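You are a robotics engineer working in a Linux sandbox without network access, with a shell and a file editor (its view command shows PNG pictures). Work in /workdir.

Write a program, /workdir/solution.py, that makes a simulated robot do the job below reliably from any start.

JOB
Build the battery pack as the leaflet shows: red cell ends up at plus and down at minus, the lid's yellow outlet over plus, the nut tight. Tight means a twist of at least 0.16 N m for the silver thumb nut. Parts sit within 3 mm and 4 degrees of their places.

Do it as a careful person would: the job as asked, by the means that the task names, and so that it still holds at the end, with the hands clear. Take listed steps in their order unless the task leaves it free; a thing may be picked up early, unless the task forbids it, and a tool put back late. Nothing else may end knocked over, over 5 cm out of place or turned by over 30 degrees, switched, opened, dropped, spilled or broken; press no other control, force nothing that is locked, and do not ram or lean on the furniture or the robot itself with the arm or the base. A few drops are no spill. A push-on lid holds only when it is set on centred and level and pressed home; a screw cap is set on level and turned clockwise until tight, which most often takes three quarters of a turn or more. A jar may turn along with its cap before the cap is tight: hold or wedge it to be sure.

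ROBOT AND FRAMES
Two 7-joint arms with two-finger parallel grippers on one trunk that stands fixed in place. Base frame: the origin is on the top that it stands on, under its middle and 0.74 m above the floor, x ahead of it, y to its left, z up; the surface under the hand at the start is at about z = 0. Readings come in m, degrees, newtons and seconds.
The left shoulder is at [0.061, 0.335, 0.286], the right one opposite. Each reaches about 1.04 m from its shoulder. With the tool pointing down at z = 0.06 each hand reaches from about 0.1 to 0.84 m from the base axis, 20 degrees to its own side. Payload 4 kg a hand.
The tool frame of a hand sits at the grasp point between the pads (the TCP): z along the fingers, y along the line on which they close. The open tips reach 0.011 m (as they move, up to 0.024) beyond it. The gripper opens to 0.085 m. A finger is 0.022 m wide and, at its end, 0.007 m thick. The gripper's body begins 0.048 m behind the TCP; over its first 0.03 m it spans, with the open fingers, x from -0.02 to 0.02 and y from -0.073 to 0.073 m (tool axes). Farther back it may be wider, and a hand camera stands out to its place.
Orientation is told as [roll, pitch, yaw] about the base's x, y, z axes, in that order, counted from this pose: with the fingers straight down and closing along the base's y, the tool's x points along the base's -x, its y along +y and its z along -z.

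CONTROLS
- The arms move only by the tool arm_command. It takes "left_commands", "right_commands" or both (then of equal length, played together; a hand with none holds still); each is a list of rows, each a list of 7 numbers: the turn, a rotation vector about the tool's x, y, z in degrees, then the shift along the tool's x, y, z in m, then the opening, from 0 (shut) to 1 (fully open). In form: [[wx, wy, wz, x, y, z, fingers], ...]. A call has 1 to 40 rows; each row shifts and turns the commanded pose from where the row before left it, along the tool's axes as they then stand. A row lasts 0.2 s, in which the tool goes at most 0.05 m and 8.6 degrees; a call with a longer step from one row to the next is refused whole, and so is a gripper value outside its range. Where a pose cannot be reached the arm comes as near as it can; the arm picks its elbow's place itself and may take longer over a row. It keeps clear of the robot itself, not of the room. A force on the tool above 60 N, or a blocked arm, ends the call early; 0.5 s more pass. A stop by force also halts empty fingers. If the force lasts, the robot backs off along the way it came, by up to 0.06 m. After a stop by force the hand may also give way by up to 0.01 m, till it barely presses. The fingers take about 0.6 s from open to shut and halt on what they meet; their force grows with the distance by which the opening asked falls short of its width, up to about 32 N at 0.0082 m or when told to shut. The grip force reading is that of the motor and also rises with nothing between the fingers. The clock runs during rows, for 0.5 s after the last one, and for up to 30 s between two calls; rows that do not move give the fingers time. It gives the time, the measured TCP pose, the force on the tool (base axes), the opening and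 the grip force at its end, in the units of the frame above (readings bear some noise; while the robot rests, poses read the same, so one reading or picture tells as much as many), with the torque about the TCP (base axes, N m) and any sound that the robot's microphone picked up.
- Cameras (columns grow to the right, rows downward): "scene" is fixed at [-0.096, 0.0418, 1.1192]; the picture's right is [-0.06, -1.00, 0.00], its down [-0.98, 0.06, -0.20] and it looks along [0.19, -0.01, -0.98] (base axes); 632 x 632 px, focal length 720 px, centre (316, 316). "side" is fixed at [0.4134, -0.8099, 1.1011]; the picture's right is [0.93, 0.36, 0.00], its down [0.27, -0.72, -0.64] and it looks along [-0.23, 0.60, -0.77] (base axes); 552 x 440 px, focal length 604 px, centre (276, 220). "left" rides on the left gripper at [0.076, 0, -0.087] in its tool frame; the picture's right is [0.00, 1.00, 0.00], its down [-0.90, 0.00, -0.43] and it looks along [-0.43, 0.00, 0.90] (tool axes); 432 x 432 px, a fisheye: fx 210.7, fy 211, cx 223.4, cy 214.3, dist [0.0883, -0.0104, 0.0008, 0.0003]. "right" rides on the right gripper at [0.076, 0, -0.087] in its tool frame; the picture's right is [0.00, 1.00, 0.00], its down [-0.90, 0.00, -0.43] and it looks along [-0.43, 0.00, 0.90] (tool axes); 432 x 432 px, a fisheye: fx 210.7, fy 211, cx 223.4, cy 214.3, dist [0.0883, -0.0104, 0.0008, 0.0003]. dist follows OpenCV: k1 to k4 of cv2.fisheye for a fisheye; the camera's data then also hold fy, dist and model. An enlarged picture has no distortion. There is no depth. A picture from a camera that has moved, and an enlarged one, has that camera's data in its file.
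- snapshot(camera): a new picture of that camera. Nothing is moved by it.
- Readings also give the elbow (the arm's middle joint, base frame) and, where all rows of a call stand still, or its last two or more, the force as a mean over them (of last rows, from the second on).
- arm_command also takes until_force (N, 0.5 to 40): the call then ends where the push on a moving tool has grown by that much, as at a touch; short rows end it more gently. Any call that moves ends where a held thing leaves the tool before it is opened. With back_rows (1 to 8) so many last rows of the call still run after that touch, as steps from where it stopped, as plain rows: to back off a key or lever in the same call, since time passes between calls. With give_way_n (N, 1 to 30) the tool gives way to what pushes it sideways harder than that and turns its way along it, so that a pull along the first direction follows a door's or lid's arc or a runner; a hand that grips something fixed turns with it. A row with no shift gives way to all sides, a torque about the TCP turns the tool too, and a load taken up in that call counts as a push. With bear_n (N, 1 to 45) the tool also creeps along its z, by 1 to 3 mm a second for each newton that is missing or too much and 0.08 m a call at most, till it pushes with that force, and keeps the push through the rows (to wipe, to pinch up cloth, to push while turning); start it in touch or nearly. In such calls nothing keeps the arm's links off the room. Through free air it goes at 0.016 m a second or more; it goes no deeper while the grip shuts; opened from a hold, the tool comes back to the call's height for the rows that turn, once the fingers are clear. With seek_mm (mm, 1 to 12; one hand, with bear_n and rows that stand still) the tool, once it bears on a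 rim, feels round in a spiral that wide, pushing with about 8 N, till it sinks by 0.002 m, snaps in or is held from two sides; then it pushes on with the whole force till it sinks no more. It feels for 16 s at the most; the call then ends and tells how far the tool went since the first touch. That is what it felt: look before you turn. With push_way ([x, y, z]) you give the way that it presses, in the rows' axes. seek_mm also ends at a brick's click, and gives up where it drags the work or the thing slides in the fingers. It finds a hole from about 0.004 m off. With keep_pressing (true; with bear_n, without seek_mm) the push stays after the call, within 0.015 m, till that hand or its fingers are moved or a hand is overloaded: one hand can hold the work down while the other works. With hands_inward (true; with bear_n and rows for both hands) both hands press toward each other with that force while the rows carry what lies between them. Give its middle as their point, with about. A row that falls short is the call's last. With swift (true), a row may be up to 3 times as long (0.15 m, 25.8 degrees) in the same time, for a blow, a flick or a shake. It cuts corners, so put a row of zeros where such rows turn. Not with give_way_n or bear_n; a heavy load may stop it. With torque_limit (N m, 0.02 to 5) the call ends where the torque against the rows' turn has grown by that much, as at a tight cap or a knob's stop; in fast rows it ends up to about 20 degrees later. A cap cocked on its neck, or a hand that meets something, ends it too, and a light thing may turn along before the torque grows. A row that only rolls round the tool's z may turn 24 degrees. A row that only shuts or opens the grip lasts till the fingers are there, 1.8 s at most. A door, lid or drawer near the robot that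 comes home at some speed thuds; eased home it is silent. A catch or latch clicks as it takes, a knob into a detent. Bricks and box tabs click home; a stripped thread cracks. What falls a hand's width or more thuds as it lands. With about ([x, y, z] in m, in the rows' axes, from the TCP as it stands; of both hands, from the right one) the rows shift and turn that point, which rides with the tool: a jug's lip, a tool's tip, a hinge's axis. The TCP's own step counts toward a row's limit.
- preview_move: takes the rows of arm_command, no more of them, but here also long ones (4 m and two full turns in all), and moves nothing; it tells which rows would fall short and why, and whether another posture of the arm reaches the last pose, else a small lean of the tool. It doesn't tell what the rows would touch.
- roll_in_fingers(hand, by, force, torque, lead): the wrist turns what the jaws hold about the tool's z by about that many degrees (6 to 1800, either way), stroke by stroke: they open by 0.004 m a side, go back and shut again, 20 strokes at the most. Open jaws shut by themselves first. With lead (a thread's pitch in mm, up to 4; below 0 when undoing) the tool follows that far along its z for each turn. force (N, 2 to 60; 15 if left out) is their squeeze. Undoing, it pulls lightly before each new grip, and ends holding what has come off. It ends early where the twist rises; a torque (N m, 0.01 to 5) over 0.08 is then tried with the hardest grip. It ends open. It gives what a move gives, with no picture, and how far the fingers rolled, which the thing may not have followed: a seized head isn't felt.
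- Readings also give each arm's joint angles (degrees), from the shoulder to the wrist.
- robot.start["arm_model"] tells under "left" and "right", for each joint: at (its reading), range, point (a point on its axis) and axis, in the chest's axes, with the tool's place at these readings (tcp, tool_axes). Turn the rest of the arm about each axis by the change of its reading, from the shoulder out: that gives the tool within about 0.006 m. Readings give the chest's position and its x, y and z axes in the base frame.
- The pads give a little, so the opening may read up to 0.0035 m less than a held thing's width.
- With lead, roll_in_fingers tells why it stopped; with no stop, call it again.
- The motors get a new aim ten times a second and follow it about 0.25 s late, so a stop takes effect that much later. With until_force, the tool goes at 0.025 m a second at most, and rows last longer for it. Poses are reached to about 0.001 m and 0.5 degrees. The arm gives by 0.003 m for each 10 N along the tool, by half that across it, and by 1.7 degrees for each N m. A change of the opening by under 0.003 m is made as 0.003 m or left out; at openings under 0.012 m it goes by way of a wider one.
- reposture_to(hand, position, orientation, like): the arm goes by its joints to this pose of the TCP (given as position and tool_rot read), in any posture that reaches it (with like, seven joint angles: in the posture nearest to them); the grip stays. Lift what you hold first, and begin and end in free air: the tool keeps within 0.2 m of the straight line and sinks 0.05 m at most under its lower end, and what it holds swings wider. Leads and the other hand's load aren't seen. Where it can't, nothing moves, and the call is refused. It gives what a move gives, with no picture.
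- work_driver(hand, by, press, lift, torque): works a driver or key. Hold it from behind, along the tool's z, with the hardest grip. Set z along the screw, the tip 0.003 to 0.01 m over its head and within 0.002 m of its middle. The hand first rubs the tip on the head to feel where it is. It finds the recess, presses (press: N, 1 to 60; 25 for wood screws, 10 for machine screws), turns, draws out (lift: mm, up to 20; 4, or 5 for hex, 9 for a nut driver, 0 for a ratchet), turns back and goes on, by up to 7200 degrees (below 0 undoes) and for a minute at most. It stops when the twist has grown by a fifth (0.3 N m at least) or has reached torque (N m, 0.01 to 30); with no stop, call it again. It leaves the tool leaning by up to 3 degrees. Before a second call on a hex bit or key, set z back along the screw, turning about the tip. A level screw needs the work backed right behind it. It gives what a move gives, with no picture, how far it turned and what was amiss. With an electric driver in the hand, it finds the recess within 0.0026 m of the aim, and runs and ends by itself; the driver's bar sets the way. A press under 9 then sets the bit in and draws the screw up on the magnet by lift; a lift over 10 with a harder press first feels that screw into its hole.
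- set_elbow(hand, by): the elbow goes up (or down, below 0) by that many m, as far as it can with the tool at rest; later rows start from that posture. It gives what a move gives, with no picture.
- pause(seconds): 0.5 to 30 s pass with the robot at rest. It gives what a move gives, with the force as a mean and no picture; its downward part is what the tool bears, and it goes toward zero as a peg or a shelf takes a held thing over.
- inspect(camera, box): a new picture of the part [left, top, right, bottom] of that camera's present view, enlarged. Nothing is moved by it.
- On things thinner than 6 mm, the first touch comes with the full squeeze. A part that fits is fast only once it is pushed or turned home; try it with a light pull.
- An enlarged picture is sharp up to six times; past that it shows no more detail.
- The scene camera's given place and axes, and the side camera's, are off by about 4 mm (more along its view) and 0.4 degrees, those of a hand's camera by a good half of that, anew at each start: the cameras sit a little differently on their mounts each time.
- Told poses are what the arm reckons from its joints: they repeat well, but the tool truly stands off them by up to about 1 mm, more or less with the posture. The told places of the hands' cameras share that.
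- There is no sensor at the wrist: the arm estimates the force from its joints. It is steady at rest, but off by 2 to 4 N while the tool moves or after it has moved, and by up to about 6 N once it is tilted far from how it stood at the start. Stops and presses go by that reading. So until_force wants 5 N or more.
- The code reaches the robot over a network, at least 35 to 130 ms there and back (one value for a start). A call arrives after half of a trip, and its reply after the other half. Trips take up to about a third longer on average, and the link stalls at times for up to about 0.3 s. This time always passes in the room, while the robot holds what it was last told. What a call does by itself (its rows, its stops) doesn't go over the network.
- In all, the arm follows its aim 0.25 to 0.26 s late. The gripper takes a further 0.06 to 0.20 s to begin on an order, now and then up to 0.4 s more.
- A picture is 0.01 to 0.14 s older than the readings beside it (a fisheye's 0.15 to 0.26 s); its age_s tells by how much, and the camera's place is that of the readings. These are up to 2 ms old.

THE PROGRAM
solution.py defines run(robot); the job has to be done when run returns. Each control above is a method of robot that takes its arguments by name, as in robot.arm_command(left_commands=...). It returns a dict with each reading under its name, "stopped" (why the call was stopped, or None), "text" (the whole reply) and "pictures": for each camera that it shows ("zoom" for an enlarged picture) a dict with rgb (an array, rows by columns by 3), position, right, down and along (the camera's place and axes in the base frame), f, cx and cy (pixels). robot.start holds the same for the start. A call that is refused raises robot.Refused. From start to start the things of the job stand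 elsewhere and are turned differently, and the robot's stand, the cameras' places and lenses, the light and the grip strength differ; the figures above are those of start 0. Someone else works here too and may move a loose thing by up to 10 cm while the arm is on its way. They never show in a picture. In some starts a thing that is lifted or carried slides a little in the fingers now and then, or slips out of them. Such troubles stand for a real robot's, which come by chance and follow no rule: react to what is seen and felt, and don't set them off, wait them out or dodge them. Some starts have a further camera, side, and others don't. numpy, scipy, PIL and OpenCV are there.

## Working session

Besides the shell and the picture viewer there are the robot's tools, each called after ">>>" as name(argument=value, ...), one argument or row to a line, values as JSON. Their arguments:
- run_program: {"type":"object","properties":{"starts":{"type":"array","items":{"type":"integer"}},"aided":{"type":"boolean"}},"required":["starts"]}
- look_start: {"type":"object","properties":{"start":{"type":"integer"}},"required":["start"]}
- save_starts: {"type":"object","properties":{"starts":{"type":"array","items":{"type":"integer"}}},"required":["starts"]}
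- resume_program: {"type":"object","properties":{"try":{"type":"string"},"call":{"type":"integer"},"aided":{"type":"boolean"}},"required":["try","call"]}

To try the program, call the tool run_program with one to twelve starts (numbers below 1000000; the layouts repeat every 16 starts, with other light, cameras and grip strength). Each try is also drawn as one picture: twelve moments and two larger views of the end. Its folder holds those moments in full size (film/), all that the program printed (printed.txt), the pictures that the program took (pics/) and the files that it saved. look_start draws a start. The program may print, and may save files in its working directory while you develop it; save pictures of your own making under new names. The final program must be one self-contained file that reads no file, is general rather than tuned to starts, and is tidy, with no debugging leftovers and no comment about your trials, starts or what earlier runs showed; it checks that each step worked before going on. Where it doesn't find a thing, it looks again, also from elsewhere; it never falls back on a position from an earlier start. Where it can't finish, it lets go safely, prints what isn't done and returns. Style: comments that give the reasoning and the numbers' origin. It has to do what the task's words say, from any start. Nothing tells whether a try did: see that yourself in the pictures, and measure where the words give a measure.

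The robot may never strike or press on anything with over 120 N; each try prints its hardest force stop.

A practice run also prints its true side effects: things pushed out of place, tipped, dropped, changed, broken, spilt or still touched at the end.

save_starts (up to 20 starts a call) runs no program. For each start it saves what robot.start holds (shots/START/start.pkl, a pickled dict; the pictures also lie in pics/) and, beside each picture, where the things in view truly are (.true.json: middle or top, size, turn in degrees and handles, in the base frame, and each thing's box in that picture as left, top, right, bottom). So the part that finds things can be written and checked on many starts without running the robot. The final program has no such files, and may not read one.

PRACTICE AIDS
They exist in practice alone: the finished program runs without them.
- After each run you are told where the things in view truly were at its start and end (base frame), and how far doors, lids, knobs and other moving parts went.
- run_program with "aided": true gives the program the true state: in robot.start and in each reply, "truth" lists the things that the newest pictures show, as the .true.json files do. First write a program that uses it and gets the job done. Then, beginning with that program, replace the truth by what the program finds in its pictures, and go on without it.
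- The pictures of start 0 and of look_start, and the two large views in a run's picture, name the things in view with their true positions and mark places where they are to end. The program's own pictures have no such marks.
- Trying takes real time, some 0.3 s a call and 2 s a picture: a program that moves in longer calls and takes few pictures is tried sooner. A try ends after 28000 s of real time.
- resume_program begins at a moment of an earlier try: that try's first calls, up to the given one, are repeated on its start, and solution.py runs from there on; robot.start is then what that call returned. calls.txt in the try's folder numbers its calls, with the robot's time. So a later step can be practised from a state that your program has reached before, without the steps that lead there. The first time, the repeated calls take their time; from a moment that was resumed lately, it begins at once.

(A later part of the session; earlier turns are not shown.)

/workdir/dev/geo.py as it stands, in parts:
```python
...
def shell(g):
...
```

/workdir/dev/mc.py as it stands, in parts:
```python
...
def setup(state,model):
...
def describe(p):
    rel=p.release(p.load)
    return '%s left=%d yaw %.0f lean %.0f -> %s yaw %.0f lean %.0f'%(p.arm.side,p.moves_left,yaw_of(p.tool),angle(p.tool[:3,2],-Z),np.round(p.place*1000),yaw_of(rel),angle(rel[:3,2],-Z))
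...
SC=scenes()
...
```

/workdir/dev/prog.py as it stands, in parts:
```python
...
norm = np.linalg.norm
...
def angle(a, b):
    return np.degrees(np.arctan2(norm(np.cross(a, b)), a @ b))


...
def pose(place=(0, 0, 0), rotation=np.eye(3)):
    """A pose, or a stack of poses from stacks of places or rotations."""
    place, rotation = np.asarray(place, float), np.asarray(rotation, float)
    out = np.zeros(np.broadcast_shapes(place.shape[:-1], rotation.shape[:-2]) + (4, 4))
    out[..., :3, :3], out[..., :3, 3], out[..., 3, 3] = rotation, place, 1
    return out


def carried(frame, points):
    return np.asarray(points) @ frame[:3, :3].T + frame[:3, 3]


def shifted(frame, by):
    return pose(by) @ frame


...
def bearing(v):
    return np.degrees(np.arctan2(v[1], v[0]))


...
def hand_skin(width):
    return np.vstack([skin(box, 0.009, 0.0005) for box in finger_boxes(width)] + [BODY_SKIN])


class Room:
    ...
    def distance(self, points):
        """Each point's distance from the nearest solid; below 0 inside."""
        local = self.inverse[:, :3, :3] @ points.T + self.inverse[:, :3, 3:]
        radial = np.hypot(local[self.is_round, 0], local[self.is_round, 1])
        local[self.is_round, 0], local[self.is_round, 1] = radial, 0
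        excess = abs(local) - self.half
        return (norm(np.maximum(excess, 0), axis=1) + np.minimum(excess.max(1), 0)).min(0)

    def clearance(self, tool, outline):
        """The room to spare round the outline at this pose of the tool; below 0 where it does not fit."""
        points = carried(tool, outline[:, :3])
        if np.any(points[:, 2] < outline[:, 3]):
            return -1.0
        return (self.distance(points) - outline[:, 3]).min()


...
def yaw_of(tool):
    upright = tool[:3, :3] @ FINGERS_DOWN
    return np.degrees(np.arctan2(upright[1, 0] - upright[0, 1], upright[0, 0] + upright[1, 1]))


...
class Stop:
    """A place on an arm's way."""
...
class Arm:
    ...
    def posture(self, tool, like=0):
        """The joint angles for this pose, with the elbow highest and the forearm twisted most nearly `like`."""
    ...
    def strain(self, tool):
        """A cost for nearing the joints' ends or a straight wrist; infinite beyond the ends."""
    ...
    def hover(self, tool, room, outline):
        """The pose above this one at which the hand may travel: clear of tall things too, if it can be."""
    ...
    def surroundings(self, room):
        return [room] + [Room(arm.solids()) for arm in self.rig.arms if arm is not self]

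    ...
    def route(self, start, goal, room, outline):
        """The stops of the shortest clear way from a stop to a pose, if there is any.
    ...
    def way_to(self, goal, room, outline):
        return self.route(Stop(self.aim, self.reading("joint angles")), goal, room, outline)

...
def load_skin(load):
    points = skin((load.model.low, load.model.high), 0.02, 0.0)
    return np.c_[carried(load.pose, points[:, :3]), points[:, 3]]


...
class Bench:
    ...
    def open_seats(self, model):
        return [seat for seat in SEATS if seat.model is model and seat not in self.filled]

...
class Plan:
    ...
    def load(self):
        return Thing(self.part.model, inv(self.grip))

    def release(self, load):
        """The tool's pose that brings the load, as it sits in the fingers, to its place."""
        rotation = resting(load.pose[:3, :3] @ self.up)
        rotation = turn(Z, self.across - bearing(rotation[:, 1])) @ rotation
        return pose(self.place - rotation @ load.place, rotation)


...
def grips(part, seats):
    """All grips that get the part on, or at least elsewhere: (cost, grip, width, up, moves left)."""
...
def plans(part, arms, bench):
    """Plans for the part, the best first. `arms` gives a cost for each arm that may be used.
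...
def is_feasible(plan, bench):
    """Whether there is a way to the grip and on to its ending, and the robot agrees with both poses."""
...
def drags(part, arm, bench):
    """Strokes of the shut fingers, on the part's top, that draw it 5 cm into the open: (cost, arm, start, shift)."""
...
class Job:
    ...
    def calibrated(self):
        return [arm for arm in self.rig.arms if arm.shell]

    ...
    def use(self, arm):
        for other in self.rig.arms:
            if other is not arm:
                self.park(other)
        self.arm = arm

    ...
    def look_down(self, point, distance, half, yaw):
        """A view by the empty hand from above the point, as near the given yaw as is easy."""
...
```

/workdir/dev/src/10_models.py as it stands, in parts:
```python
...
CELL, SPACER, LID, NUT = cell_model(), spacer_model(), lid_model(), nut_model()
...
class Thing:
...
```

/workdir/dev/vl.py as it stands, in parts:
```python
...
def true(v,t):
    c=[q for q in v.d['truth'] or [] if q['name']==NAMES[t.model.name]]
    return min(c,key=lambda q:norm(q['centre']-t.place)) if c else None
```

```bash
cd /workdir; python3 - <<'E'
import pickle,glob,numpy as np
np.set_printoptions(suppress=True,precision=4,linewidth=200)
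for f in ['runs/033_start25/start0.pkl']+sorted(glob.glob('shots/*/start.pkl'),key=lambda f:int(f.split('/')[1])):
    s=pickle.load(open(f,'rb'))
    print(f, np.add(s['chest position'],s['arm_model']['right']['point'][1]), np.add(s['chest position'],s['arm_model']['left']['point'][1]), list(s['pictures']), np.round(s['pictures']['scene']['position'],2))
E
```

```text
runs/033_start25/start0.pkl [ 0.062  -0.335   0.2857] [0.0643 0.3332 0.2857] ['scene', 'right', 'left', 'side'] [ 0.23 -0.59  0.97]
shots/0/start.pkl [ 0.064  -0.3336  0.2856] [0.0614 0.3352 0.2856] ['scene', 'right', 'left', 'side'] [-0.1   0.04  1.12]
shots/1/start.pkl [ 0.0594 -0.3352  0.286 ] [0.0572 0.3347 0.286 ] ['scene', 'right', 'left', 'side'] [-0.01  0.05  1.  ]
shots/2/start.pkl [ 0.0576 -0.3347  0.2858] [0.0568 0.3344 0.2858] ['scene', 'right', 'left', 'side'] [ 0.02 -0.11  0.98]
shots/3/start.pkl [ 0.0589 -0.335   0.2858] [0.0644 0.3334 0.2858] ['scene', 'right', 'left', 'side'] [ 0.15 -0.52  1.12]
shots/4/start.pkl [ 0.059  -0.3354  0.286 ] [0.0597 0.3353 0.286 ] ['scene', 'right', 'left', 'side'] [-0.09  0.06  1.03]
shots/5/start.pkl [ 0.0589 -0.3354  0.2859] [0.0571 0.3345 0.2859] ['scene', 'right', 'left', 'side'] [ 0.11 -0.04  1.07]
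shots/6/start.pkl [ 0.0564 -0.3338  0.2857] [0.0641 0.3337 0.2857] ['scene', 'right', 'left', 'side'] [ 0.57 -0.47  1.09]
shots/7/start.pkl [ 0.0612 -0.3353  0.2859] [0.0641 0.3335 0.2859] ['scene', 'right', 'left', 'side'] [ 0.01 -0.17  0.98]
shots/8/start.pkl [ 0.0591 -0.3351  0.286 ] [0.0643 0.3337 0.286 ] ['scene', 'right', 'left', 'side'] [-0.14 -0.69  1.33]
shots/9/start.pkl [ 0.0581 -0.3351  0.2858] [0.0633 0.3342 0.2858] ['scene', 'right', 'left', 'side'] [ 0.4  -0.21  1.05]
shots/10/start.pkl [ 0.0601 -0.3352  0.2856] [0.056  0.3338 0.2856] ['scene', 'right', 'left', 'side'] [-0.01  0.21  1.02]
shots/11/start.pkl [ 0.0558 -0.3335  0.2858] [0.0605 0.3353 0.2858] ['scene', 'right', 'left', 'side'] [-0.06 -0.02  0.98]
shots/12/start.pkl [ 0.0606 -0.3352  0.2856] [0.0556 0.3333 0.2856] ['scene', 'right', 'left', 'side'] [-0.05  0.22  1.01]
shots/13/start.pkl [ 0.0599 -0.3354  0.2858] [0.0591 0.3353 0.2858] ['scene', 'right', 'left', 'side'] [-0.05 -0.01  1.  ]
shots/14/start.pkl [ 0.0598 -0.3354  0.2856] [0.0628 0.3345 0.2856] ['scene', 'right', 'left', 'side'] [ 0.16 -0.69  1.13]
shots/15/start.pkl [ 0.0604 -0.3354  0.2859] [0.0583 0.3351 0.2859] ['scene', 'right', 'left', 'side'] [0.01 0.13 0.99]
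shots/16/start.pkl [ 0.0638 -0.3336  0.2858] [0.0557 0.3267 0.2858] ['scene', 'right', 'left', 'side'] [-0.25 -0.27  1.32]
shots/17/start.pkl [ 0.0621 -0.3348  0.2859] [0.0579 0.335  0.2859] ['scene', 'right', 'left', 'side'] [-0.05  0.11  0.99]
shots/18/start.pkl [ 0.057  -0.3345  0.2857] [0.0578 0.3348 0.2857] ['scene', 'right', 'left', 'side'] [-0.08  0.01  1.  ]
shots/19/start.pkl [ 0.0572 -0.3346  0.286 ] [0.064  0.3335 0.286 ] ['scene', 'right', 'left', 'side'] [-0.16 -0.82  1.38]
shots/20/start.pkl [ 0.0599 -0.3353  0.2859] [0.0598 0.3355 0.2859] ['scene', 'right', 'left', 'side'] [-0.2  -0.23  1.34]
shots/22/start.pkl [ 0.056  -0.3335  0.2858] [0.0619 0.3351 0.2858] ['scene', 'right', 'left', 'side'] [ 0.46 -0.64  1.11]
shots/23/start.pkl [ 0.0638 -0.3339  0.2857] [0.0627 0.3347 0.2857] ['scene', 'right', 'left', 'side'] [-0.01  0.15  1.02]
shots/24/start.pkl [ 0.0603 -0.3355  0.2858] [0.0645 0.3332 0.2858] ['scene', 'right', 'left', 'side'] [ 0.06 -0.48  1.06]
shots/25/start.pkl [ 0.062  -0.335   0.2857] [0.0643 0.3332 0.2857] ['scene', 'right', 'left', 'side'] [ 0.23 -0.59  0.97]
shots/26/start.pkl [ 0.062  -0.335   0.2857] [0.0576 0.3349 0.2857] ['scene', 'right', 'left', 'side'] [-0.06 -0.13  1.  ]
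shots/27/start.pkl [ 0.0563 -0.334   0.2858] [0.0597 0.3353 0.2858] ['scene', 'right', 'left', 'side'] [-0.09  0.28  1.31]
shots/28/start.pkl [ 0.0635 -0.3337  0.2859] [0.0645 0.3275 0.2859] ['scene', 'right', 'left', 'side'] [-0.05  0.18  1.02]
shots/29/start.pkl [ 0.059  -0.3352  0.2858] [0.0595 0.3355 0.2858] ['scene', 'right', 'left', 'side'] [0.08 0.08 1.03]
shots/30/start.pkl [ 0.0612 -0.3353  0.2857] [0.0625 0.3346 0.2857] ['scene', 'right', 'left', 'side'] [ 0.22 -0.72  1.13]
shots/31/start.pkl [ 0.0624 -0.3347  0.2857] [0.0564 0.3341 0.2857] ['scene', 'right', 'left', 'side'] [-0.1   0.08  0.95]
shots/32/start.pkl [ 0.0639 -0.3336  0.2857] [0.0624 0.3347 0.2857] ['scene', 'right', 'left', 'side'] [-0.11 -0.12  1.06]
shots/34/start.pkl [ 0.0592 -0.3353  0.2858] [0.0601 0.3354 0.2858] ['scene', 'right', 'left', 'side'] [0.06 0.01 0.99]
shots/35/start.pkl [ 0.0547 -0.3309  0.2858] [0.0634 0.3343 0.2858] ['scene', 'right', 'left', 'side'] [-0.26 -0.07  1.35]
shots/36/start.pkl [ 0.059  -0.3353  0.2858] [0.0592 0.3353 0.2858] ['scene', 'right', 'left', 'side'] [-0.01  0.08  1.04]
shots/37/start.pkl [ 0.0589 -0.3355  0.2859] [0.0588 0.335  0.2859] ['scene', 'right', 'left', 'side'] [ 0.02 -0.03  1.05]
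shots/38/start.pkl [ 0.0582 -0.3353  0.2859] [0.0643 0.333  0.2859] ['scene', 'right', 'left', 'side'] [ 0.02 -0.67  1.1 ]
shots/39/start.pkl [ 0.0611 -0.3353  0.2859] [0.0617 0.3351 0.2859] ['scene', 'right', 'left', 'side'] [0.01 0.09 1.05]
shots/40/start.pkl [ 0.0591 -0.3352  0.2858] [0.0644 0.3333 0.2858] ['scene', 'right', 'left', 'side'] [-0.01 -0.66  1.02]
shots/41/start.pkl [ 0.0591 -0.3351  0.2859] [0.0643 0.3335 0.2859] ['scene', 'right', 'left', 'side'] [ 0.25 -0.08  0.98]
shots/42/start.pkl [ 0.0601 -0.3355  0.2859] [0.057  0.3343 0.2859] ['scene', 'right', 'left', 'side'] [-0.08 -0.17  1.01]
shots/43/start.pkl [ 0.0564 -0.3341  0.2856] [0.061  0.3353 0.2856] ['scene', 'right', 'left', 'side'] [-0.1  -0.15  0.97]
shots/44/start.pkl [ 0.0638 -0.3339  0.2856] [0.0622 0.335  0.2856] ['scene', 'right', 'left', 'side'] [0.   0.13 1.07]
shots/45/start.pkl [ 0.0589 -0.3353  0.2857] [0.0598 0.3354 0.2857] ['scene', 'right', 'left', 'side'] [ 0.11 -0.07  1.04]
shots/46/start.pkl [ 0.061  -0.3353  0.2858] [0.0635 0.334  0.2858] ['scene', 'right', 'left', 'side'] [-0.04 -0.69  1.1 ]
shots/48/start.pkl [ 0.0636 -0.3341  0.2858] [0.0646 0.3272 0.2858] ['scene', 'right', 'left', 'side'] [-0.16  0.46  1.33]
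shots/50/start.pkl [ 0.0598 -0.3353  0.2858] [0.0593 0.3354 0.2858] ['scene', 'right', 'left', 'side'] [-0.04  0.    0.97]
shots/52/start.pkl [ 0.0583 -0.3351  0.2858] [0.0594 0.3353 0.2858] ['scene', 'right', 'left', 'side'] [-0.07 -0.1   1.  ]
shots/53/start.pkl [ 0.0575 -0.3347  0.2857] [0.0574 0.3347 0.2857] ['scene', 'right', 'left', 'side'] [-0.1 -0.1  1. ]
shots/54/start.pkl [ 0.0571 -0.3345  0.2857] [0.0644 0.3331 0.2857] ['scene', 'right', 'left', 'side'] [ 0.01 -0.72  1.09]
shots/55/start.pkl [ 0.0631 -0.3344  0.2857] [0.0626 0.3347 0.2857] ['scene', 'right', 'left', 'side'] [0.03 0.07 1.04]
shots/56/start.pkl [ 0.0606 -0.3353  0.2859] [0.0639 0.3337 0.2859] ['scene', 'right', 'left', 'side'] [ 0.07 -0.55  1.07]
shots/59/start.pkl [ 0.057  -0.3346  0.2858] [0.0602 0.3352 0.2858] ['scene', 'right', 'left', 'side'] [-0.12 -0.25  1.31]
shots/60/start.pkl [ 0.0631 -0.3345  0.286 ] [0.0564 0.3338 0.286 ] ['scene', 'right', 'left', 'side'] [-0.06  0.47  0.88]
shots/61/start.pkl [ 0.06   -0.3356  0.2858] [0.0599 0.3352 0.2858] ['scene', 'right', 'left', 'side'] [-0.06  0.08  0.99]
shots/62/start.pkl [ 0.0565 -0.3339  0.2859] [0.0634 0.3344 0.2859] ['scene', 'right', 'left', 'side'] [ 0.31 -0.25  1.06]
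shots/105/start.pkl [ 0.0598 -0.3354  0.2858] [0.0624 0.3348 0.2858] ['scene', 'right', 'left', 'side'] [ 0.32 -0.18  1.06]
shots/121/start.pkl [ 0.0586 -0.3353  0.2859] [0.0624 0.3348 0.2859] ['scene', 'right', 'left', 'side'] [ 0.06 -0.01  1.01]
shots/137/start.pkl [ 0.0607 -0.3352  0.286 ] [0.0636 0.3341 0.286 ] ['scene', 'right', 'left', 'side'] [ 0.03 -0.64  0.97]
shots/153/start.pkl [ 0.0572 -0.3348  0.2857] [0.0634 0.334  0.2857] ['scene', 'right', 'left', 'side'] [ 0.28 -0.11  1.06]
shots/169/start.pkl [ 0.061  -0.3353  0.2858] [0.063  0.3346 0.2858] ['scene', 'right', 'left', 'side'] [ 0.26 -0.11  1.06]
shots/185/start.pkl [ 0.0622 -0.335   0.286 ] [0.064  0.3334 0.286 ] ['scene', 'right', 'left', 'side'] [ 0.16 -0.56  1.04]
shots/201/start.pkl [ 0.0595 -0.3353  0.2858] [0.0636 0.3341 0.2858] ['scene', 'right', 'left', 'side'] [-0.04 -0.27  1.4 ]
shots/217/start.pkl [ 0.0577 -0.3348  0.2858] [0.0631 0.3344 0.2858] ['scene', 'right', 'left', 'side'] [ 0.37 -0.28  1.09]
```

```bash
cd /workdir; cat > dev/r1.py <<'E'
import sys; sys.path.insert(0,'/workdir/dev')
import mc
from mc import *
s=pickle.load(open('shots/105/start.pkl','rb'))
for k,v in s['arm_model']['right'].items(): print(k, np.array(v))
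state=pickle.load(open('runs/033_start25/state_294.pkl','rb'))
for st in (25,105,121,137,153,169,185,201,217):
    mc.START=pickle.load(open('shots/%d/start.pkl'%st,'rb'))
    fake,job=setup(state,NUT); b=job.bench
    b.loose=[Thing(NUT,pose([.1712,-.3425,.0105]))]
    part=b.loose[0]
    print(st,[a.side for a in job.calibrated()], [round(norm(a.shoulder-b.shell.place),3) for a in job.rig.arms])
    for arm in job.calibrated():
        ps=list(itertools.islice(plans(part,{arm:0},b),30))
        print('  ',arm.side,len(ps),[ (describe(p),round(p.cost,1),bool(is_feasible(p,b))) for p in ps[:3]])
        print('   drags',sorted(round(o[0],1) for o in drags(part,arm,b))[:5])
E
python3 dev/r1.py
```

```text
at [  -3.03   17.7    36.84   82.75  -10.64   83.   -140.18]
range [[-175.  175.]
 [-126.  126.]
 [-175.  175.]
 [   2.  145.]
 [-175.  175.]
 [-117.  117.]
 [-175.  175.]]
point [[ 0.06  -0.33  -0.128]
 [ 0.06  -0.335  0.   ]
 [ 0.123 -0.345  0.201]
 [ 0.191 -0.344  0.4  ]
 [ 0.354 -0.471  0.373]
 [ 0.435 -0.538  0.36 ]
 [ 0.435 -0.538  0.193]]
axis [[ 0.     0.     1.   ]
 [ 0.053  0.999  0.   ]
 [-0.304  0.016 -0.953]
 [ 0.613  0.769 -0.182]
 [-0.762  0.636  0.121]
 [ 0.641  0.768  0.001]
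 [-0.001 -0.     1.   ]]
slides [False False False False False False False]
tcp [ 0.435 -0.538  0.051]
tool_axes [[-1.     0.001 -0.001]
 [ 0.001  1.     0.   ]
 [ 0.001  0.    -1.   ]]
25 ['right'] [np.float64(0.328), np.float64(0.825)]
   right 2 [('right left=1 yaw -120 lean 35 -> [ 370. -650.   10.] yaw 120 lean 35', np.float64(40.6), False), ('right left=1 yaw -120 lean 35 -> [ 370. -650.   10.] yaw 150 lean 35', np.float64(40.6), False)]
   drags []
105 ['right'] [np.float64(0.329), np.float64(0.827)]
   right 2 [('right left=1 yaw -120 lean 35 -> [ 370. -650.   10.] yaw 120 lean 35', np.float64(40.5), False), ('right left=1 yaw -120 lean 35 -> [ 370. -650.   10.] yaw 150 lean 35', np.float64(40.5), False)]
   drags []
121 ['right'] [np.float64(0.33), np.float64(0.827)]
   right 2 [('right left=1 yaw -120 lean 35 -> [ 370. -650.   10.] yaw 120 lean 35', np.float64(40.5), False), ('right left=1 yaw -120 lean 35 -> [ 370. -650.   10.] yaw 150 lean 35', np.float64(40.5), False)]
   drags []
137 ['right'] [np.float64(0.329), np.float64(0.826)]
   right 2 [('right left=1 yaw -120 lean 35 -> [ 370. -650.   10.] yaw 120 lean 35', np.float64(40.5), False), ('right left=1 yaw -120 lean 35 -> [ 370. -650.   10.] yaw 150 lean 35', np.float64(40.5), False)]
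   drags []
153 ['right'] [np.float64(0.331), np.float64(0.826)]
   right 2 [('right left=1 yaw -120 lean 35 -> [ 370. -650.   10.] yaw 120 lean 35', np.float64(40.4), False), ('right left=1 yaw -120 lean 35 -> [ 370. -650.   10.] yaw 150 lean 35', np.float64(40.4), False)]
   drags []
169 ['right'] [np.float64(0.329), np.float64(0.827)]
   right 2 [('right left=1 yaw -120 lean 35 -> [ 370. -650.   10.] yaw 120 lean 35', np.float64(40.5), False), ('right left=1 yaw -120 lean 35 -> [ 370. -650.   10.] yaw 150 lean 35', np.float64(40.5), False)]
   drags []
185 ['right'] [np.float64(0.328), np.float64(0.825)]
   right 2 [('right left=1 yaw -120 lean 35 -> [ 370. -650.   10.] yaw 120 lean 35', np.float64(40.6), False), ('right left=1 yaw -120 lean 35 -> [ 370. -650.   10.] yaw 150 lean 35', np.float64(40.6), False)]
   drags []
201 ['right'] [np.float64(0.33), np.float64(0.826)]
   right 2 [('right left=1 yaw -120 lean 35 -> [ 370. -650.   10.] yaw 120 lean 35', np.float64(40.5), False), ('right left=1 yaw -120 lean 35 -> [ 370. -650.   10.] yaw 150 lean 35', np.float64(40.5), False)]
   drags []
217 ['right'] [np.float64(0.331), np.float64(0.826)]
   right 2 [('right left=1 yaw -120 lean 35 -> [ 370. -650.   10.] yaw 120 lean 35', np.float64(40.4), False), ('right left=1 yaw -120 lean 35 -> [ 370. -650.   10.] yaw 150 lean 35', np.float64(40.4), False)]
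   drags []
```

```bash
cd /workdir; cat > dev/r2.py <<'E'
import sys; sys.path.insert(0,'/workdir/dev')
import mc
from mc import *
state=pickle.load(open('runs/033_start25/state_294.pkl','rb'))
mc.START=pickle.load(open('shots/105/start.pkl','rb'))
fake,job=setup(state,NUT); b=job.bench
b.loose=[Thing(NUT,pose([.1712,-.3425,.0105]))]
part=b.loose[0]; arm=job.calibrated()[0]; job.use(arm)
print('aim',arm.aim[:3,3], 'rack',b.rack.place,'leaflets',[t.place for t in b.leaflets])
room=b.room(without=part)
def why(plan):
    hand = hand_skin(round(plan.opening, 3))
    outline = np.vstack([hand, load_skin(plan.load)])
    goals = plan.tool, plan.release(plan.load)
    start, end = (arm.hover(goal, room, outline) for goal in goals)
    other_arm = arm.surroundings(room)[1]
    print(describe(plan), 'other',[round(other_arm.clearance(tool, hand),3) for tool in (*goals, start, end)], 'way', len(arm.way_to(arm.hover(plan.tool, room, hand), room, hand)), 'route', len(arm.route(Stop(start, arm.posture(start)), end, room, outline)), 'hover',start[:3,3], arm.posture(start), round(room.clearance(start,outline),4))
for p in itertools.islice(plans(part,{arm:0},b),30): why(p)
job.look_down(part.place,.1,.085,-120); print(arm.aim[:3,3],arm.posture(arm.aim))
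for p in itertools.islice(plans(part,{arm:0},b),30): why(p)
for cost,grip,width,up,left in grips(part,b.open_seats(NUT)):
    if up[2]<.9 or left==0: continue
    tool=part.pose@grip; st=arm.strain(tool)
    if st<np.inf:
        print('yaw %.0f lean %.0f cost %.1f strain %.1f above %.1f'%(yaw_of(tool),angle(tool[:3,2],-Z),cost,st,arm.strain(shifted(tool,.11*Z))), [round(room.clearance(shifted(tool,l*Z),hand_skin(round(width+.012,3)))*1000) for l in (0,.025,.05)], np.round(arm.posture(tool)), np.round(arm.posture(shifted(tool,.11*Z))))
E
python3 dev/r2.py
```

```text
aim [ 0.293 -0.102  0.356] rack [ 0.247 -0.191  0.015] leaflets [array([ 0.548, -0.383,  0.132])]
right left=1 yaw -120 lean 35 -> [ 370. -650.   10.] yaw 120 lean 35 other [np.float64(0.409), np.float64(0.961), np.float64(0.41), np.float64(0.944)] way 0 route 2 hover [ 0.174 -0.337  0.135] [ 36.835  19.277  -0.    139.19   15.917  55.358  10.107] -0.002
right left=1 yaw -120 lean 35 -> [ 370. -650.   10.] yaw 150 lean 35 other [np.float64(0.409), np.float64(0.935), np.float64(0.41), np.float64(0.925)] way 0 route 2 hover [ 0.174 -0.337  0.135] [ 36.835  19.277  -0.    139.19   15.917  55.358  10.107] -0.002Traceback (most recent call last):
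  File "/workdir/dev/r2.py", line 19, in <module>
    job.look_down(part.place,.1,.085,-120); print(arm.aim[:3,3],arm.posture(arm.aim))
    ~~~~~~~~~~~~~^^^^^^^^^^^^^^^^^^^^^^^^^
  File "/workdir/dev/prog.py", line 1647, in look_down
    return arm.camera.look(point, half)
           ~~~~~~~~~~~~~~~^^^^^^^^^^^^^
  File "/workdir/dev/prog.py", line 727, in look
    return self.enlarged([*corner, *(corner + span)], focus)
           ~~~~~~~~~~~~~^^^^^^^^^^^^^^^^^^^^^^^^^^^^^^^^^^^^
  File "/workdir/dev/prog.py", line 736, in enlarged
    picture = self.robot.inspect(camera=self.name, box=[int(edge) for edge in box])["pictures"]["zoom"]
              ^^^^^^^^^^^^^^^^^^
AttributeError: 'Fake' object has no attribute 'inspect'
```

```bash
cd /workdir; python3 - <<'E'
s=open('dev/r2.py').read()
s=s.replace("job.look_down(part.place,.1,.085,-120); print(arm.aim[:3,3],arm.posture(arm.aim))\nfor p in itertools.islice(plans(part,{arm:0},b),30): why(p)\n",
"""p=next(plans(part,{arm:0},b)); hand=hand_skin(round(p.opening,3)); h=arm.hover(p.tool,room,hand); pts=carried(h,hand[:,:3]); d=room.distance(pts)-hand[:,3]; i=d.argmin(); print(h[:3,3],d[i],pts[i],hand[i])
print([ (round(l,3),round(arm.strain(shifted(h,l*Z)),1),round(room.clearance(shifted(h,l*Z),hand),3)) for l in np.arange(-.09,.2,.015)])
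""")
open('dev/r2.py','w').write(s)
E
python3 dev/r2.py
```

```text
aim [ 0.293 -0.102  0.356] rack [ 0.247 -0.191  0.015] leaflets [array([ 0.548, -0.383,  0.132])]
right left=1 yaw -120 lean 35 -> [ 370. -650.   10.] yaw 120 lean 35 other [np.float64(0.409), np.float64(0.961), np.float64(0.41), np.float64(0.944)] way 0 route 2 hover [ 0.174 -0.337  0.135] [ 36.835  19.277  -0.    139.19   15.917  55.358  10.107] -0.002
right left=1 yaw -120 lean 35 -> [ 370. -650.   10.] yaw 150 lean 35 other [np.float64(0.409), np.float64(0.935), np.float64(0.41), np.float64(0.925)] way 0 route 2 hover [ 0.174 -0.337  0.135] [ 36.835  19.277  -0.    139.19   15.917  55.358  10.107] -0.002
[ 0.174 -0.337  0.133] -0.0011033338167444552 [ 0.126 -0.285  0.198] [-0.02  -0.068 -0.065  0.005]
[(np.float64(-0.09), np.float64(0.8), np.float64(0.007)), (np.float64(-0.075), np.float64(0.7), np.float64(0.008)), (np.float64(-0.06), np.float64(0.7), np.float64(0.008)), (np.float64(-0.045), np.float64(0.6), np.float64(0.008)), (np.float64(-0.03), np.float64(0.5), np.float64(0.008)), (np.float64(-0.015), np.float64(0.4), np.float64(0.007)), (np.float64(0.0), np.float64(0.2), np.float64(-0.001)), (np.float64(0.015), np.float64(0.0), np.float64(-0.003)), (np.float64(0.03), np.float64(0.0), np.float64(-0.011)), (np.float64(0.045), np.float64(0.0), np.float64(-0.011)), (np.float64(0.06), np.float64(0.0), np.float64(-0.012)), (np.float64(0.075), np.float64(0.0), np.float64(-0.012)), (np.float64(0.09), np.float64(0.0), np.float64(-0.012)), (np.float64(0.105), np.float64(0.0), np.float64(-0.012)), (np.float64(0.12), np.float64(0.0), np.float64(-0.012)), (np.float64(0.135), np.float64(0.0), np.float64(-0.012)), (np.float64(0.15), np.float64(0.0), np.float64(-0.012)), (np.float64(0.165), np.float64(0.0), np.float64(-0.012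)), (np.float64(0.18), np.float64(0.0), np.float64(-0.012)), (np.float64(0.195), np.float64(0.0), np.float64(-0.012))]
yaw 180 lean 35 cost 36.2 strain 0.0 above 0.0 [-11, -3, 13] [ -1.  42.  -0. 135.   1.  37.   0.] [ -1.  22.  -0. 132.   1.  61.   1.]
yaw 180 lean 45 cost 39.0 strain 0.0 above 0.0 [-12, -9, 4] [ -1.  49.  -0. 127.   1.  49.   0.] [ -1.  31.  -0. 126.   1.  68.   1.]
yaw 180 lean 55 cost 42.2 strain 0.0 above 0.0 [-1000, -12, -4] [ -1.  57.  -0. 119.   1.  59.   0.] [ -1.  40.  -0. 121.   1.  75.   0.]
yaw 180 lean 65 cost 45.9 strain 0.0 above 0.0 [-1000, -1000, -14] [ -1.  64.  -0. 111.   1.  69.   0.] [ -1.  48.  -0. 115.   1.  81.   0.]
yaw -165 lean 35 cost 36.2 strain 0.0 above 0.0 [-12, -7, 6] [  8.  42.  -0. 136.   7.  37.   0.] [  8.  22.  -0. 133.   5.  60.   3.]
yaw -165 lean 45 cost 39.0 strain 0.0 above 0.0 [-14, -14, -3] [  9.  49.  -0. 128.   6.  48.   0.] [  9.  31.  -0. 127.   5.  67.   3.]
yaw -165 lean 55 cost 42.2 strain 0.0 above 0.0 [-1000, -12, -14] [  9.  57.  -0. 120.   5.  59.   0.] [  9.  40.  -0. 121.   5.  74.   2.]
yaw -165 lean 65 cost 45.9 strain 0.0 above 0.0 [-1000, -1000, -9] [ 10.  64.  -0. 112.   5.  69.   0.] [ 10.  48.  -0. 116.   5.  81.   1.]
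yaw -150 lean 35 cost 36.2 strain 0.0 above 0.0 [-11, -7, 6] [ 17.  42.  -0. 137.  13.  35.   0.] [ 17.  21.  -0. 134.   8.  59.   6.]
yaw -150 lean 45 cost 39.0 strain 0.0 above 0.0 [-9, -11, -3] [ 19.  49.  -0. 129.  11.  46.   0.] [ 19.  30.  -0. 128.   8.  66.   4.]
yaw -150 lean 55 cost 42.2 strain 0.0 above 0.0 [-1000, -8, -3] [ 20.  57.  -0. 121.  10.  57.   0.] [ 20.  39.  -0. 123.   8.  73.   3.]
yaw -150 lean 65 cost 45.9 strain 0.0 above 0.0 [-1000, -1000, -6] [ 21.  64.  -0. 114.   9.  67.   0.] [ 21.  48.  -0. 118.   8.  79.   2.]
yaw -135 lean 35 cost 36.2 strain 0.3 above 0.0 [-2, 2, 17] [ 27.  42.  -0. 140.  19.  33.  -1.] [ 27.  20.  -0. 136.  12.  58.   8.]
yaw -135 lean 45 cost 39.0 strain 0.0 above 0.0 [-16, 1, 16] [ 29.  49.  -0. 132.  16.  44.  -0.] [ 29.  29.  -0. 131.  12.  64.   6.]
yaw -135 lean 55 cost 42.2 strain 0.0 above 0.0 [-1000, -17, 7] [ 31.  57.  -0. 124.  14.  54.  -0.] [ 31.  38.  -0. 126.  12.  71.   4.]
yaw -135 lean 65 cost 45.9 strain 0.0 above 0.0 [-1000, -1000, -16] [ 32.  64.  -0. 116.  13.  64.  -0.] [ 32.  47.  -0. 121.  12.  77.   3.]
yaw 45 lean 65 cost 45.9 strain 0.4 above inf [-1000, -1000, -49] [-114.   71.   -0.  140.  -33.   37.   18.] [-114.   48.   -0.  147.  -25.   52.    7.]
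yaw -135 lean 65 cost 45.9 strain 3.1 above inf [-49, -49, -49] [-114.   71.   -0.  140.  -33.   37. -162.] [-114.   48.   -0.  147.  -25.   52. -173.]
yaw -120 lean 35 cost 36.2 strain 0.8 above 0.1 [3, 8, 8] [ 37.  43.  -0. 143.  27.  30.  -4.] [ 37.  19.  -0. 139.  16.  56.  10.]
yaw -120 lean 45 cost 39.0 strain 0.0 above 0.0 [-20, 5, 11] [ 40.  49.  -0. 135.  22.  41.  -2.] [ 40.  28.  -0. 134.  16.  62.   7.]
yaw -120 lean 55 cost 42.2 strain 0.0 above 0.0 [-1000, -18, 7] [ 42.  57.  -0. 127.  19.  51.  -2.] [ 42.  38.  -0. 129.  16.  68.   4.]
yaw 60 lean 55 cost 42.2 strain 0.9 above inf [-1000, -33, -33] [-95.  61.  -0. 144. -39.  34.  19.] [-95.  36.  -0. 146. -26.  53.   1.]
yaw -120 lean 55 cost 42.2 strain 3.7 above inf [-33, -33, -33] [ -95.   61.   -0.  144.  -39.   34. -161.] [ -95.   36.   -0.  146.  -26.   53. -179.]
yaw -120 lean 65 cost 45.9 strain 0.0 above 0.0 [-1000, -1000, -16] [ 44.  64.  -0. 120.  17.  61.  -1.] [ 44.  47.  -0. 124.  15.  74.   3.]
yaw 60 lean 65 cost 45.9 strain 0.0 above 0.5 [-1000, -1000, -33] [-98.  68.  -0. 136. -30.  43.  13.] [-98.  47.  -0. 141. -24.  58.   4.]
yaw -105 lean 45 cost 39.0 strain 0.1 above 0.0 [-5, -1, -1] [ 51.  50.  -0. 139.  28.  37.  -6.] [ 51.  27.  -0. 138.  19.  59.   7.]
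yaw -105 lean 55 cost 42.2 strain 0.0 above 0.0 [-1000, -6, 6] [ 54.  57.  -0. 132.  24.  47.  -4.] [ 54.  37.  -0. 133.  19.  64.   4.]
yaw 75 lean 55 cost 42.2 strain 0.1 above 0.4 [-1000, -21, -21] [-81.  59.  -0. 139. -32.  39.  11.] [-81.  36.  -0. 141. -23.  58.  -2.]
yaw -105 lean 65 cost 45.9 strain 0.0 above 0.0 [-1000, -1000, -5] [ 56.  65.  -0. 124.  21.  57.  -4.] [ 56.  46.  -0. 129.  19.  70.   2.]
yaw 75 lean 65 cost 45.9 strain 0.0 above 0.0 [-1000, -1000, -17] [-83.  67.  -0. 131. -27.  49.   9.] [-83.  46.  -0. 136. -23.  63.   1.]
yaw 90 lean 45 cost 39.0 strain 0.5 above 0.3 [-9, -9, -9] [-65.  50.  -0. 141. -32.  35.   9.] [-65.  26.  -0. 140. -21.  57.  -7.]
yaw -90 lean 55 cost 42.2 strain 0.0 above 0.0 [-1000, -13, -13] [ 66.  58.  -0. 136.  29.  42.  -8.] [ 66.  36.  -0. 138.  22.  60.   3.]
yaw 90 lean 55 cost 42.2 strain 0.0 above 0.0 [-1000, -9, -9] [-68.  58.  -0. 134. -26.  45.   6.] [-68.  36.  -0. 136. -21.  62.  -3.]
yaw -90 lean 65 cost 45.9 strain 0.0 above 0.0 [-1000, -1000, -8] [ 69.  66.  -0. 129.  25.  52.  -7.] [ 69.  46.  -0. 133.  21.  66.   0.]
yaw 90 lean 65 cost 45.9 strain 0.0 above 0.0 [-1000, -1000, -9] [-70.  65.  -0. 126. -23.  54.   5.] [-70.  46.  -0. 131. -20.  68.  -1.]
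yaw 105 lean 45 cost 39.0 strain 0.0 above 0.0 [-14, -14, -3] [-53.  50.  -0. 137. -25.  39.   4.] [-53.  28.  -0. 136. -18.  60.  -7.]
yaw -75 lean 55 cost 42.2 strain 0.5 above 0.8 [-1000, -28, -28] [ 80.  60.  -0. 141.  35.  37. -15.] [ 80.  36.  -0. 143.  25.  56.   1.]
yaw 105 lean 55 cost 42.2 strain 0.0 above 0.0 [-1000, -12, -14] [-56.  57.  -0. 129. -21.  49.   3.] [-56.  37.  -0. 131. -17.  66.  -4.]
yaw -75 lean 65 cost 45.9 strain 0.0 above 0.1 [-1000, -1000, -26] [ 83.  67.  -0. 133.  29.  46. -11.] [ 83.  46.  -0. 139.  23.  61.  -2.]
yaw 105 lean 65 cost 45.9 strain 0.0 above 0.0 [-1000, -1000, -13] [-57.  65.  -0. 122. -19.  59.   2.] [-57.  46.  -0. 126. -17.  72.  -2.]
yaw 120 lean 35 cost 36.2 strain 0.5 above 0.0 [-15, -15, -11] [-39.  42.  -0. 141. -23.  32.   3.] [-39.  20.  -0. 138. -14.  57.  -9.]
yaw 120 lean 45 cost 39.0 strain 0.0 above 0.0 [-16, -15, -13] [-42.  49.  -0. 133. -19.  42.   1.] [-42.  29.  -0. 132. -14.  63.  -6.]
yaw 120 lean 55 cost 42.2 strain 0.0 above 0.0 [-1000, -18, -15] [-44.  57.  -0. 126. -16.  53.   1.] [-44.  38.  -0. 127. -14.  69.  -4.]
yaw 120 lean 65 cost 45.9 strain 3.0 above inf [-40, -40, -40] [ 98.  70.  -0. 138.  32.  40. 164.] [ 98.  47.  -0. 144.  25.  55. 175.]
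yaw -60 lean 65 cost 45.9 strain 0.0 above inf [-1000, -1000, -40] [ 98.  70.  -0. 138.  32.  40. -16.] [ 98.  47.  -0. 144.  25.  55.  -5.]
yaw 120 lean 65 cost 45.9 strain 0.0 above 0.0 [-1000, -1000, -16] [-45.  64.  -0. 118. -15.  63.   1.] [-45.  47.  -0. 122. -14.  75.  -3.]
yaw 135 lean 35 cost 36.2 strain 0.1 above 0.0 [-13, -15, -11] [-30.  42.  -0. 139. -16.  34.   0.] [-30.  21.  -0. 135. -10.  59.  -7.]
yaw 135 lean 45 cost 39.0 strain 0.0 above 0.0 [-15, -14, -12] [-32.  49.  -0. 131. -13.  45.  -0.] [-32.  30.  -0. 130. -10.  65.  -5.]
yaw 135 lean 55 cost 42.2 strain 0.0 above 0.0 [-1000, -17, -15] [-33.  57.  -0. 123. -12.  56.  -0.] [-33.  39.  -0. 124. -10.  72.  -4.]
yaw 135 lean 65 cost 45.9 strain 3.3 above inf [-60, -60, -60] [115.  73.  -0. 142.  34.  33. 159.] [115.  49.  -0. 149.  24.  49. 172.]
yaw -45 lean 65 cost 45.9 strain 0.7 above inf [-1000, -1000, -60] [115.  73.  -0. 142.  34.  33. -21.] [115.  49.  -0. 149.  24.  49.  -8.]
yaw 135 lean 65 cost 45.9 strain 0.0 above 0.0 [-1000, -1000, -16] [-34.  64.  -0. 115. -11.  66.  -0.] [-34.  48.  -0. 119. -10.  78.  -3.]
yaw 150 lean 35 cost 36.2 strain 0.0 above 0.0 [-13, -15, -1] [-20.  42.  -0. 137. -10.  36.  -0.] [-20.  22.  -0. 133.  -7.  60.  -5.]
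yaw 150 lean 45 cost 39.0 strain 0.0 above 0.0 [-16, -14, -8] [-21.  49.  -0. 128.  -8.  47.  -0.] [-21.  31.  -0. 128.  -7.  67.  -3.]
yaw 150 lean 55 cost 42.2 strain 0.0 above 0.0 [-1000, -13, -12] [-22.  57.  -0. 121.  -8.  58.  -0.] [-22.  39.  -0. 122.  -7.  73.  -3.]
yaw 150 lean 65 cost 45.9 strain 0.0 above 0.0 [-1000, -1000, -12] [-23.  64.  -0. 113.  -7.  68.  -0.] [-23.  48.  -0. 117.  -7.  80.  -2.]
yaw 165 lean 35 cost 36.2 strain 0.0 above 0.0 [-13, -5, 10] [-11.  42.  -0. 136.  -4.  37.  -0.] [-11.  22.  -0. 132.  -3.  61.  -2.]
yaw 165 lean 45 cost 39.0 strain 0.0 above 0.0 [-16, -14, 1] [-11.  49.  -0. 127.  -4.  48.  -0.] [-11.  31.  -0. 126.  -3.  68.  -2.]
yaw 165 lean 55 cost 42.2 strain 0.0 above 0.0 [-1000, -13, -10] [-12.  57.  -0. 119.  -3.  59.  -0.] [-12.  40.  -0. 121.  -3.  74.  -1.]
yaw 165 lean 65 cost 45.9 strain 0.0 above 0.0 [-1000, -1000, -11] [-12.  64.  -0. 112.  -3.  69.  -0.] [-12.  48.  -0. 116.  -3.  81.  -1.]
```

```bash
cd /workdir; cat > dev/r3.py <<'E'
import sys; sys.path.insert(0,'/workdir/dev')
from mc import *
for k in sorted(SC):
    d,s=SC[k]; fake,job=setup(s,CELL); b=job.bench; c=b.shell.place
    def f(t): 
        r=min(norm((t.place-a.shoulder)[:2]) for a in job.rig.arms)
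        return '%s(%4d,%4d|r%3d)'%(t.model.name[0]+('R' if t.floor>0 else ''),*((t.place-c)[:2]*1000),r*1000)
    print(k,np.round(c[:2]*1000),f(b.rack),round(bearing(b.rack.pose[:3,0])),' '.join(f(t) for t in b.loose if t.floor<0),' '.join(f(t) for t in b.leaflets))
E
python3 dev/r3.py; python3 - <<'E'
import json,glob
for k in range(16):
    for f in glob.glob('/workdir/shots/%d/pics/*scene*.true.json'%k)+glob.glob('/workdir/shots/%d/*scene*.true.json'%k):
        j=json.load(open(f)); print(k, str(j)[:300]); break
E
```

```text
0 [199.  20.] r(  58, 127|r273) -83 c( 132,  79|r360) s(-126,-196|r158) l(  86,-215|r262) n(-157, 146|r169) l( 282, -73|r505) l( 262, 608|r498)
1 [300.  21.] r(  16, 235|r270) 87 c(  65,  63|r396) c( 132, 164|r403) s(   2,-192|r290) l(  91,-163|r381) n( -91,  23|r327) l( 257, -83|r565)
3 [ 198. -580.] r(  34, 241|r171) 80 c(  98,  71|r291) c( 130, 238|r266) s(-130, -59|r304) l( 101, -20|r355) n(-146,  86|r158) l( 268, 626|r500) l( 304, -16|r513)
4 [249. -30.] r(  38, 195|r286) 90 c( 115, 217|r340) c(  75,  44|r416) s(-135,-131|r181) l( 160,-212|r359) n(-143,  52|r316) l( 235,  92|r506)
6 [ 248. -529.] r( 129,  60|r342) -75 c( 208, 251|r398) s( 127, -94|r426) l( 167,-313|r618) n( -19, 133|r177) l( 289, -29|r526)
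7 [300.  21.] r(  93, 201|r353) -116 c(-102, 155|r210) s( -83,-139|r266) l(  77,-169|r366) n( -81,  23|r331) l( 261, -74|r573)
8 [ 298. -530.] r(  36, 203|r272) 90 c( 129, 133|r371) c( 174, 183|r410) s( -66,-178|r410) l( 116,-196|r526) n( -48, 196|r187) l( 296, -30|r578) l( 266, 627|r560)
9 [ 250. -430.] r(  -2, 239|r234) -96 c( 138, 135|r328) c(  65, 158|r260) s(  18,-162|r330) l( 111,-118|r367) n( -72,  97|r115) l( 298,  46|r488)
10 [249. -30.] r( -10, 243|r217) -99 c(  85, 147|r352) c(  95, 208|r327) s(  45,-155|r276) l( 111,   1|r428) n(-126, 129|r243) l( 274, -36|r534) l( 280, 627|r540)
11 [301. -80.] r(  97, 221|r391) -86 c(  12, 187|r342) c(-127,  47|r322) s(-130, -77|r208) l( 111, -90|r387) n(-188,  78|r337) l( 288,  62|r615)
12 [298.  19.] r(  38, 190|r305) 97 c( 144,  59|r462) c( -93, 207|r182) s( -64,-180|r244) l(  63,-244|r319) n(-150, 140|r196) l( 297,-103|r589)
14 [ 199. -580.] r(  36, 214|r175) -93 c( 108, 215|r246) c( 107,  77|r296) s(-137,-161|r406) l( 121,-128|r453) n(  70,   8|r314) l( 283, -19|r496) l( 263, 618|r500)
15 [298.  19.] r(  29, 221|r286) 93 c(  95, 108|r395) c(-107, 153|r209) s(  69,-112|r390) l( -59, -44|r357) n(-154, -23|r340) l( 260,  65|r560)
0 {'time_s': 0.0, 'things': [{'name': 'green cell', 'centre': [0.386, 0.208, 0.035], 'size': [0.021, 0.021, 0.07], 'yaw': 85.0, 'tilt': 0, 'foot_top_z': [0.0, 0.07], 'box': [179, 143, 200, 173]}, {'name': 'green cell', 'centre': [0.254, 0.226, 0.041], 'size': [0.021, 0.021, 0.07], 'yaw': 96.0, 'tilt':
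2 {'time_s': 0.0, 'things': [{'name': 'green cell', 'centre': [0.405, 0.171, 0.035], 'size': [0.021, 0.021, 0.07], 'yaw': -155.0, 'tilt': 0, 'foot_top_z': [0.0, 0.07], 'box': [151, 191, 174, 220]}, {'name': 'green cell', 'centre': [0.311, 0.184, 0.041], 'size': [0.021, 0.021, 0.07], 'yaw': 89.0, 'tilt
4 {'time_s': 0.0, 'things': [{'name': 'green cell', 'centre': [0.36, 0.192, 0.035], 'size': [0.021, 0.021, 0.07], 'yaw': 87.0, 'tilt': 0, 'foot_top_z': [0.0, 0.07], 'box': [203, 224, 223, 253]}, {'name': 'green cell', 'centre': [0.284, 0.239, 0.041], 'size': [0.021, 0.021, 0.07], 'yaw': 90.0, 'tilt': 
5 {'time_s': 0.0, 'things': [{'name': 'green cell', 'centre': [0.279, 0.223, 0.035], 'size': [0.021, 0.021, 0.07], 'yaw': 145.0, 'tilt': 0, 'foot_top_z': [0.0, 0.07], 'box': [220, 279, 236, 296]}, {'name': 'green cell', 'centre': [0.374, 0.072, 0.041], 'size': [0.021, 0.021, 0.07], 'yaw': 89.0, 'tilt'
6 {'time_s': 0.0, 'things': [{'name': 'green cell', 'centre': [0.366, -0.44, 0.041], 'size': [0.021, 0.021, 0.07], 'yaw': 105.0, 'tilt': 0, 'foot_top_z': [0.006, 0.076], 'box': [389, 451, 409, 474]}, {'name': 'green cell', 'centre': [0.354, -0.395, 0.041], 'size': [0.021, 0.021, 0.07], 'yaw': 105.0, '
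7 {'time_s': 0.0, 'things': [{'name': 'green cell', 'centre': [0.19, 0.181, 0.035], 'size': [0.021, 0.021, 0.07], 'yaw': 146.0, 'tilt': 0, 'foot_top_z': [0.0, 0.07], 'box': [232, 309, 249, 336]}, {'name': 'green cell', 'centre': [0.416, 0.288, 0.041], 'size': [0.021, 0.021, 0.07], 'yaw': 64.0, 'tilt':
8 {'time_s': 0.0, 'things': [{'name': 'green cell', 'centre': [0.471, -0.35, 0.035], 'size': [0.021, 0.021, 0.07], 'yaw': -18.0, 'tilt': 0, 'foot_top_z': [0.0, 0.07], 'box': [284, 214, 298, 243]}, {'name': 'green cell', 'centre': [0.334, -0.261, 0.041], 'size': [0.021, 0.021, 0.07], 'yaw': 90.0, 'tilt
11 {'time_s': 0.0, 'things': [{'name': 'green cell', 'centre': [0.313, 0.113, 0.035], 'size': [0.021, 0.021, 0.07], 'yaw': 171.0, 'tilt': 0, 'foot_top_z': [0.0, 0.07], 'box': [208, 249, 228, 276]}, {'name': 'green cell', 'centre': [0.394, 0.216, 0.041], 'size': [0.021, 0.021, 0.07], 'yaw': 93.0, 'tilt'
12 {'time_s': 0.0, 'things': [{'name': 'green cell', 'centre': [0.202, 0.23, 0.035], 'size': [0.021, 0.021, 0.07], 'yaw': 105.0, 'tilt': 0, 'foot_top_z': [0.0, 0.07], 'box': [224, 388, 242, 410]}, {'name': 'green cell', 'centre': [0.326, 0.281, 0.041], 'size': [0.021, 0.021, 0.07], 'yaw': 96.0, 'tilt':
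13 {'time_s': 0.0, 'things': [{'name': 'green cell', 'centre': [0.144, 0.108, 0.035], 'size': [0.021, 0.021, 0.07], 'yaw': -31.0, 'tilt': 0, 'foot_top_z': [0.0, 0.07], 'box': [242, 353, 259, 375]}, {'name': 'green cell', 'centre': [0.325, 0.18, 0.041], 'size': [0.021, 0.021, 0.07], 'yaw': 99.0, 'tilt':
14 {'time_s': 0.0, 'things': [{'name': 'green cell', 'centre': [0.298, -0.371, 0.035], 'size': [0.021, 0.021, 0.07], 'yaw': -147.0, 'tilt': 0, 'foot_top_z': [0.0, 0.07], 'box': [386, 302, 402, 323]}, {'name': 'green cell', 'centre': [0.242, -0.295, 0.041], 'size': [0.021, 0.021, 0.07], 'yaw': 88.0, 'ti
```

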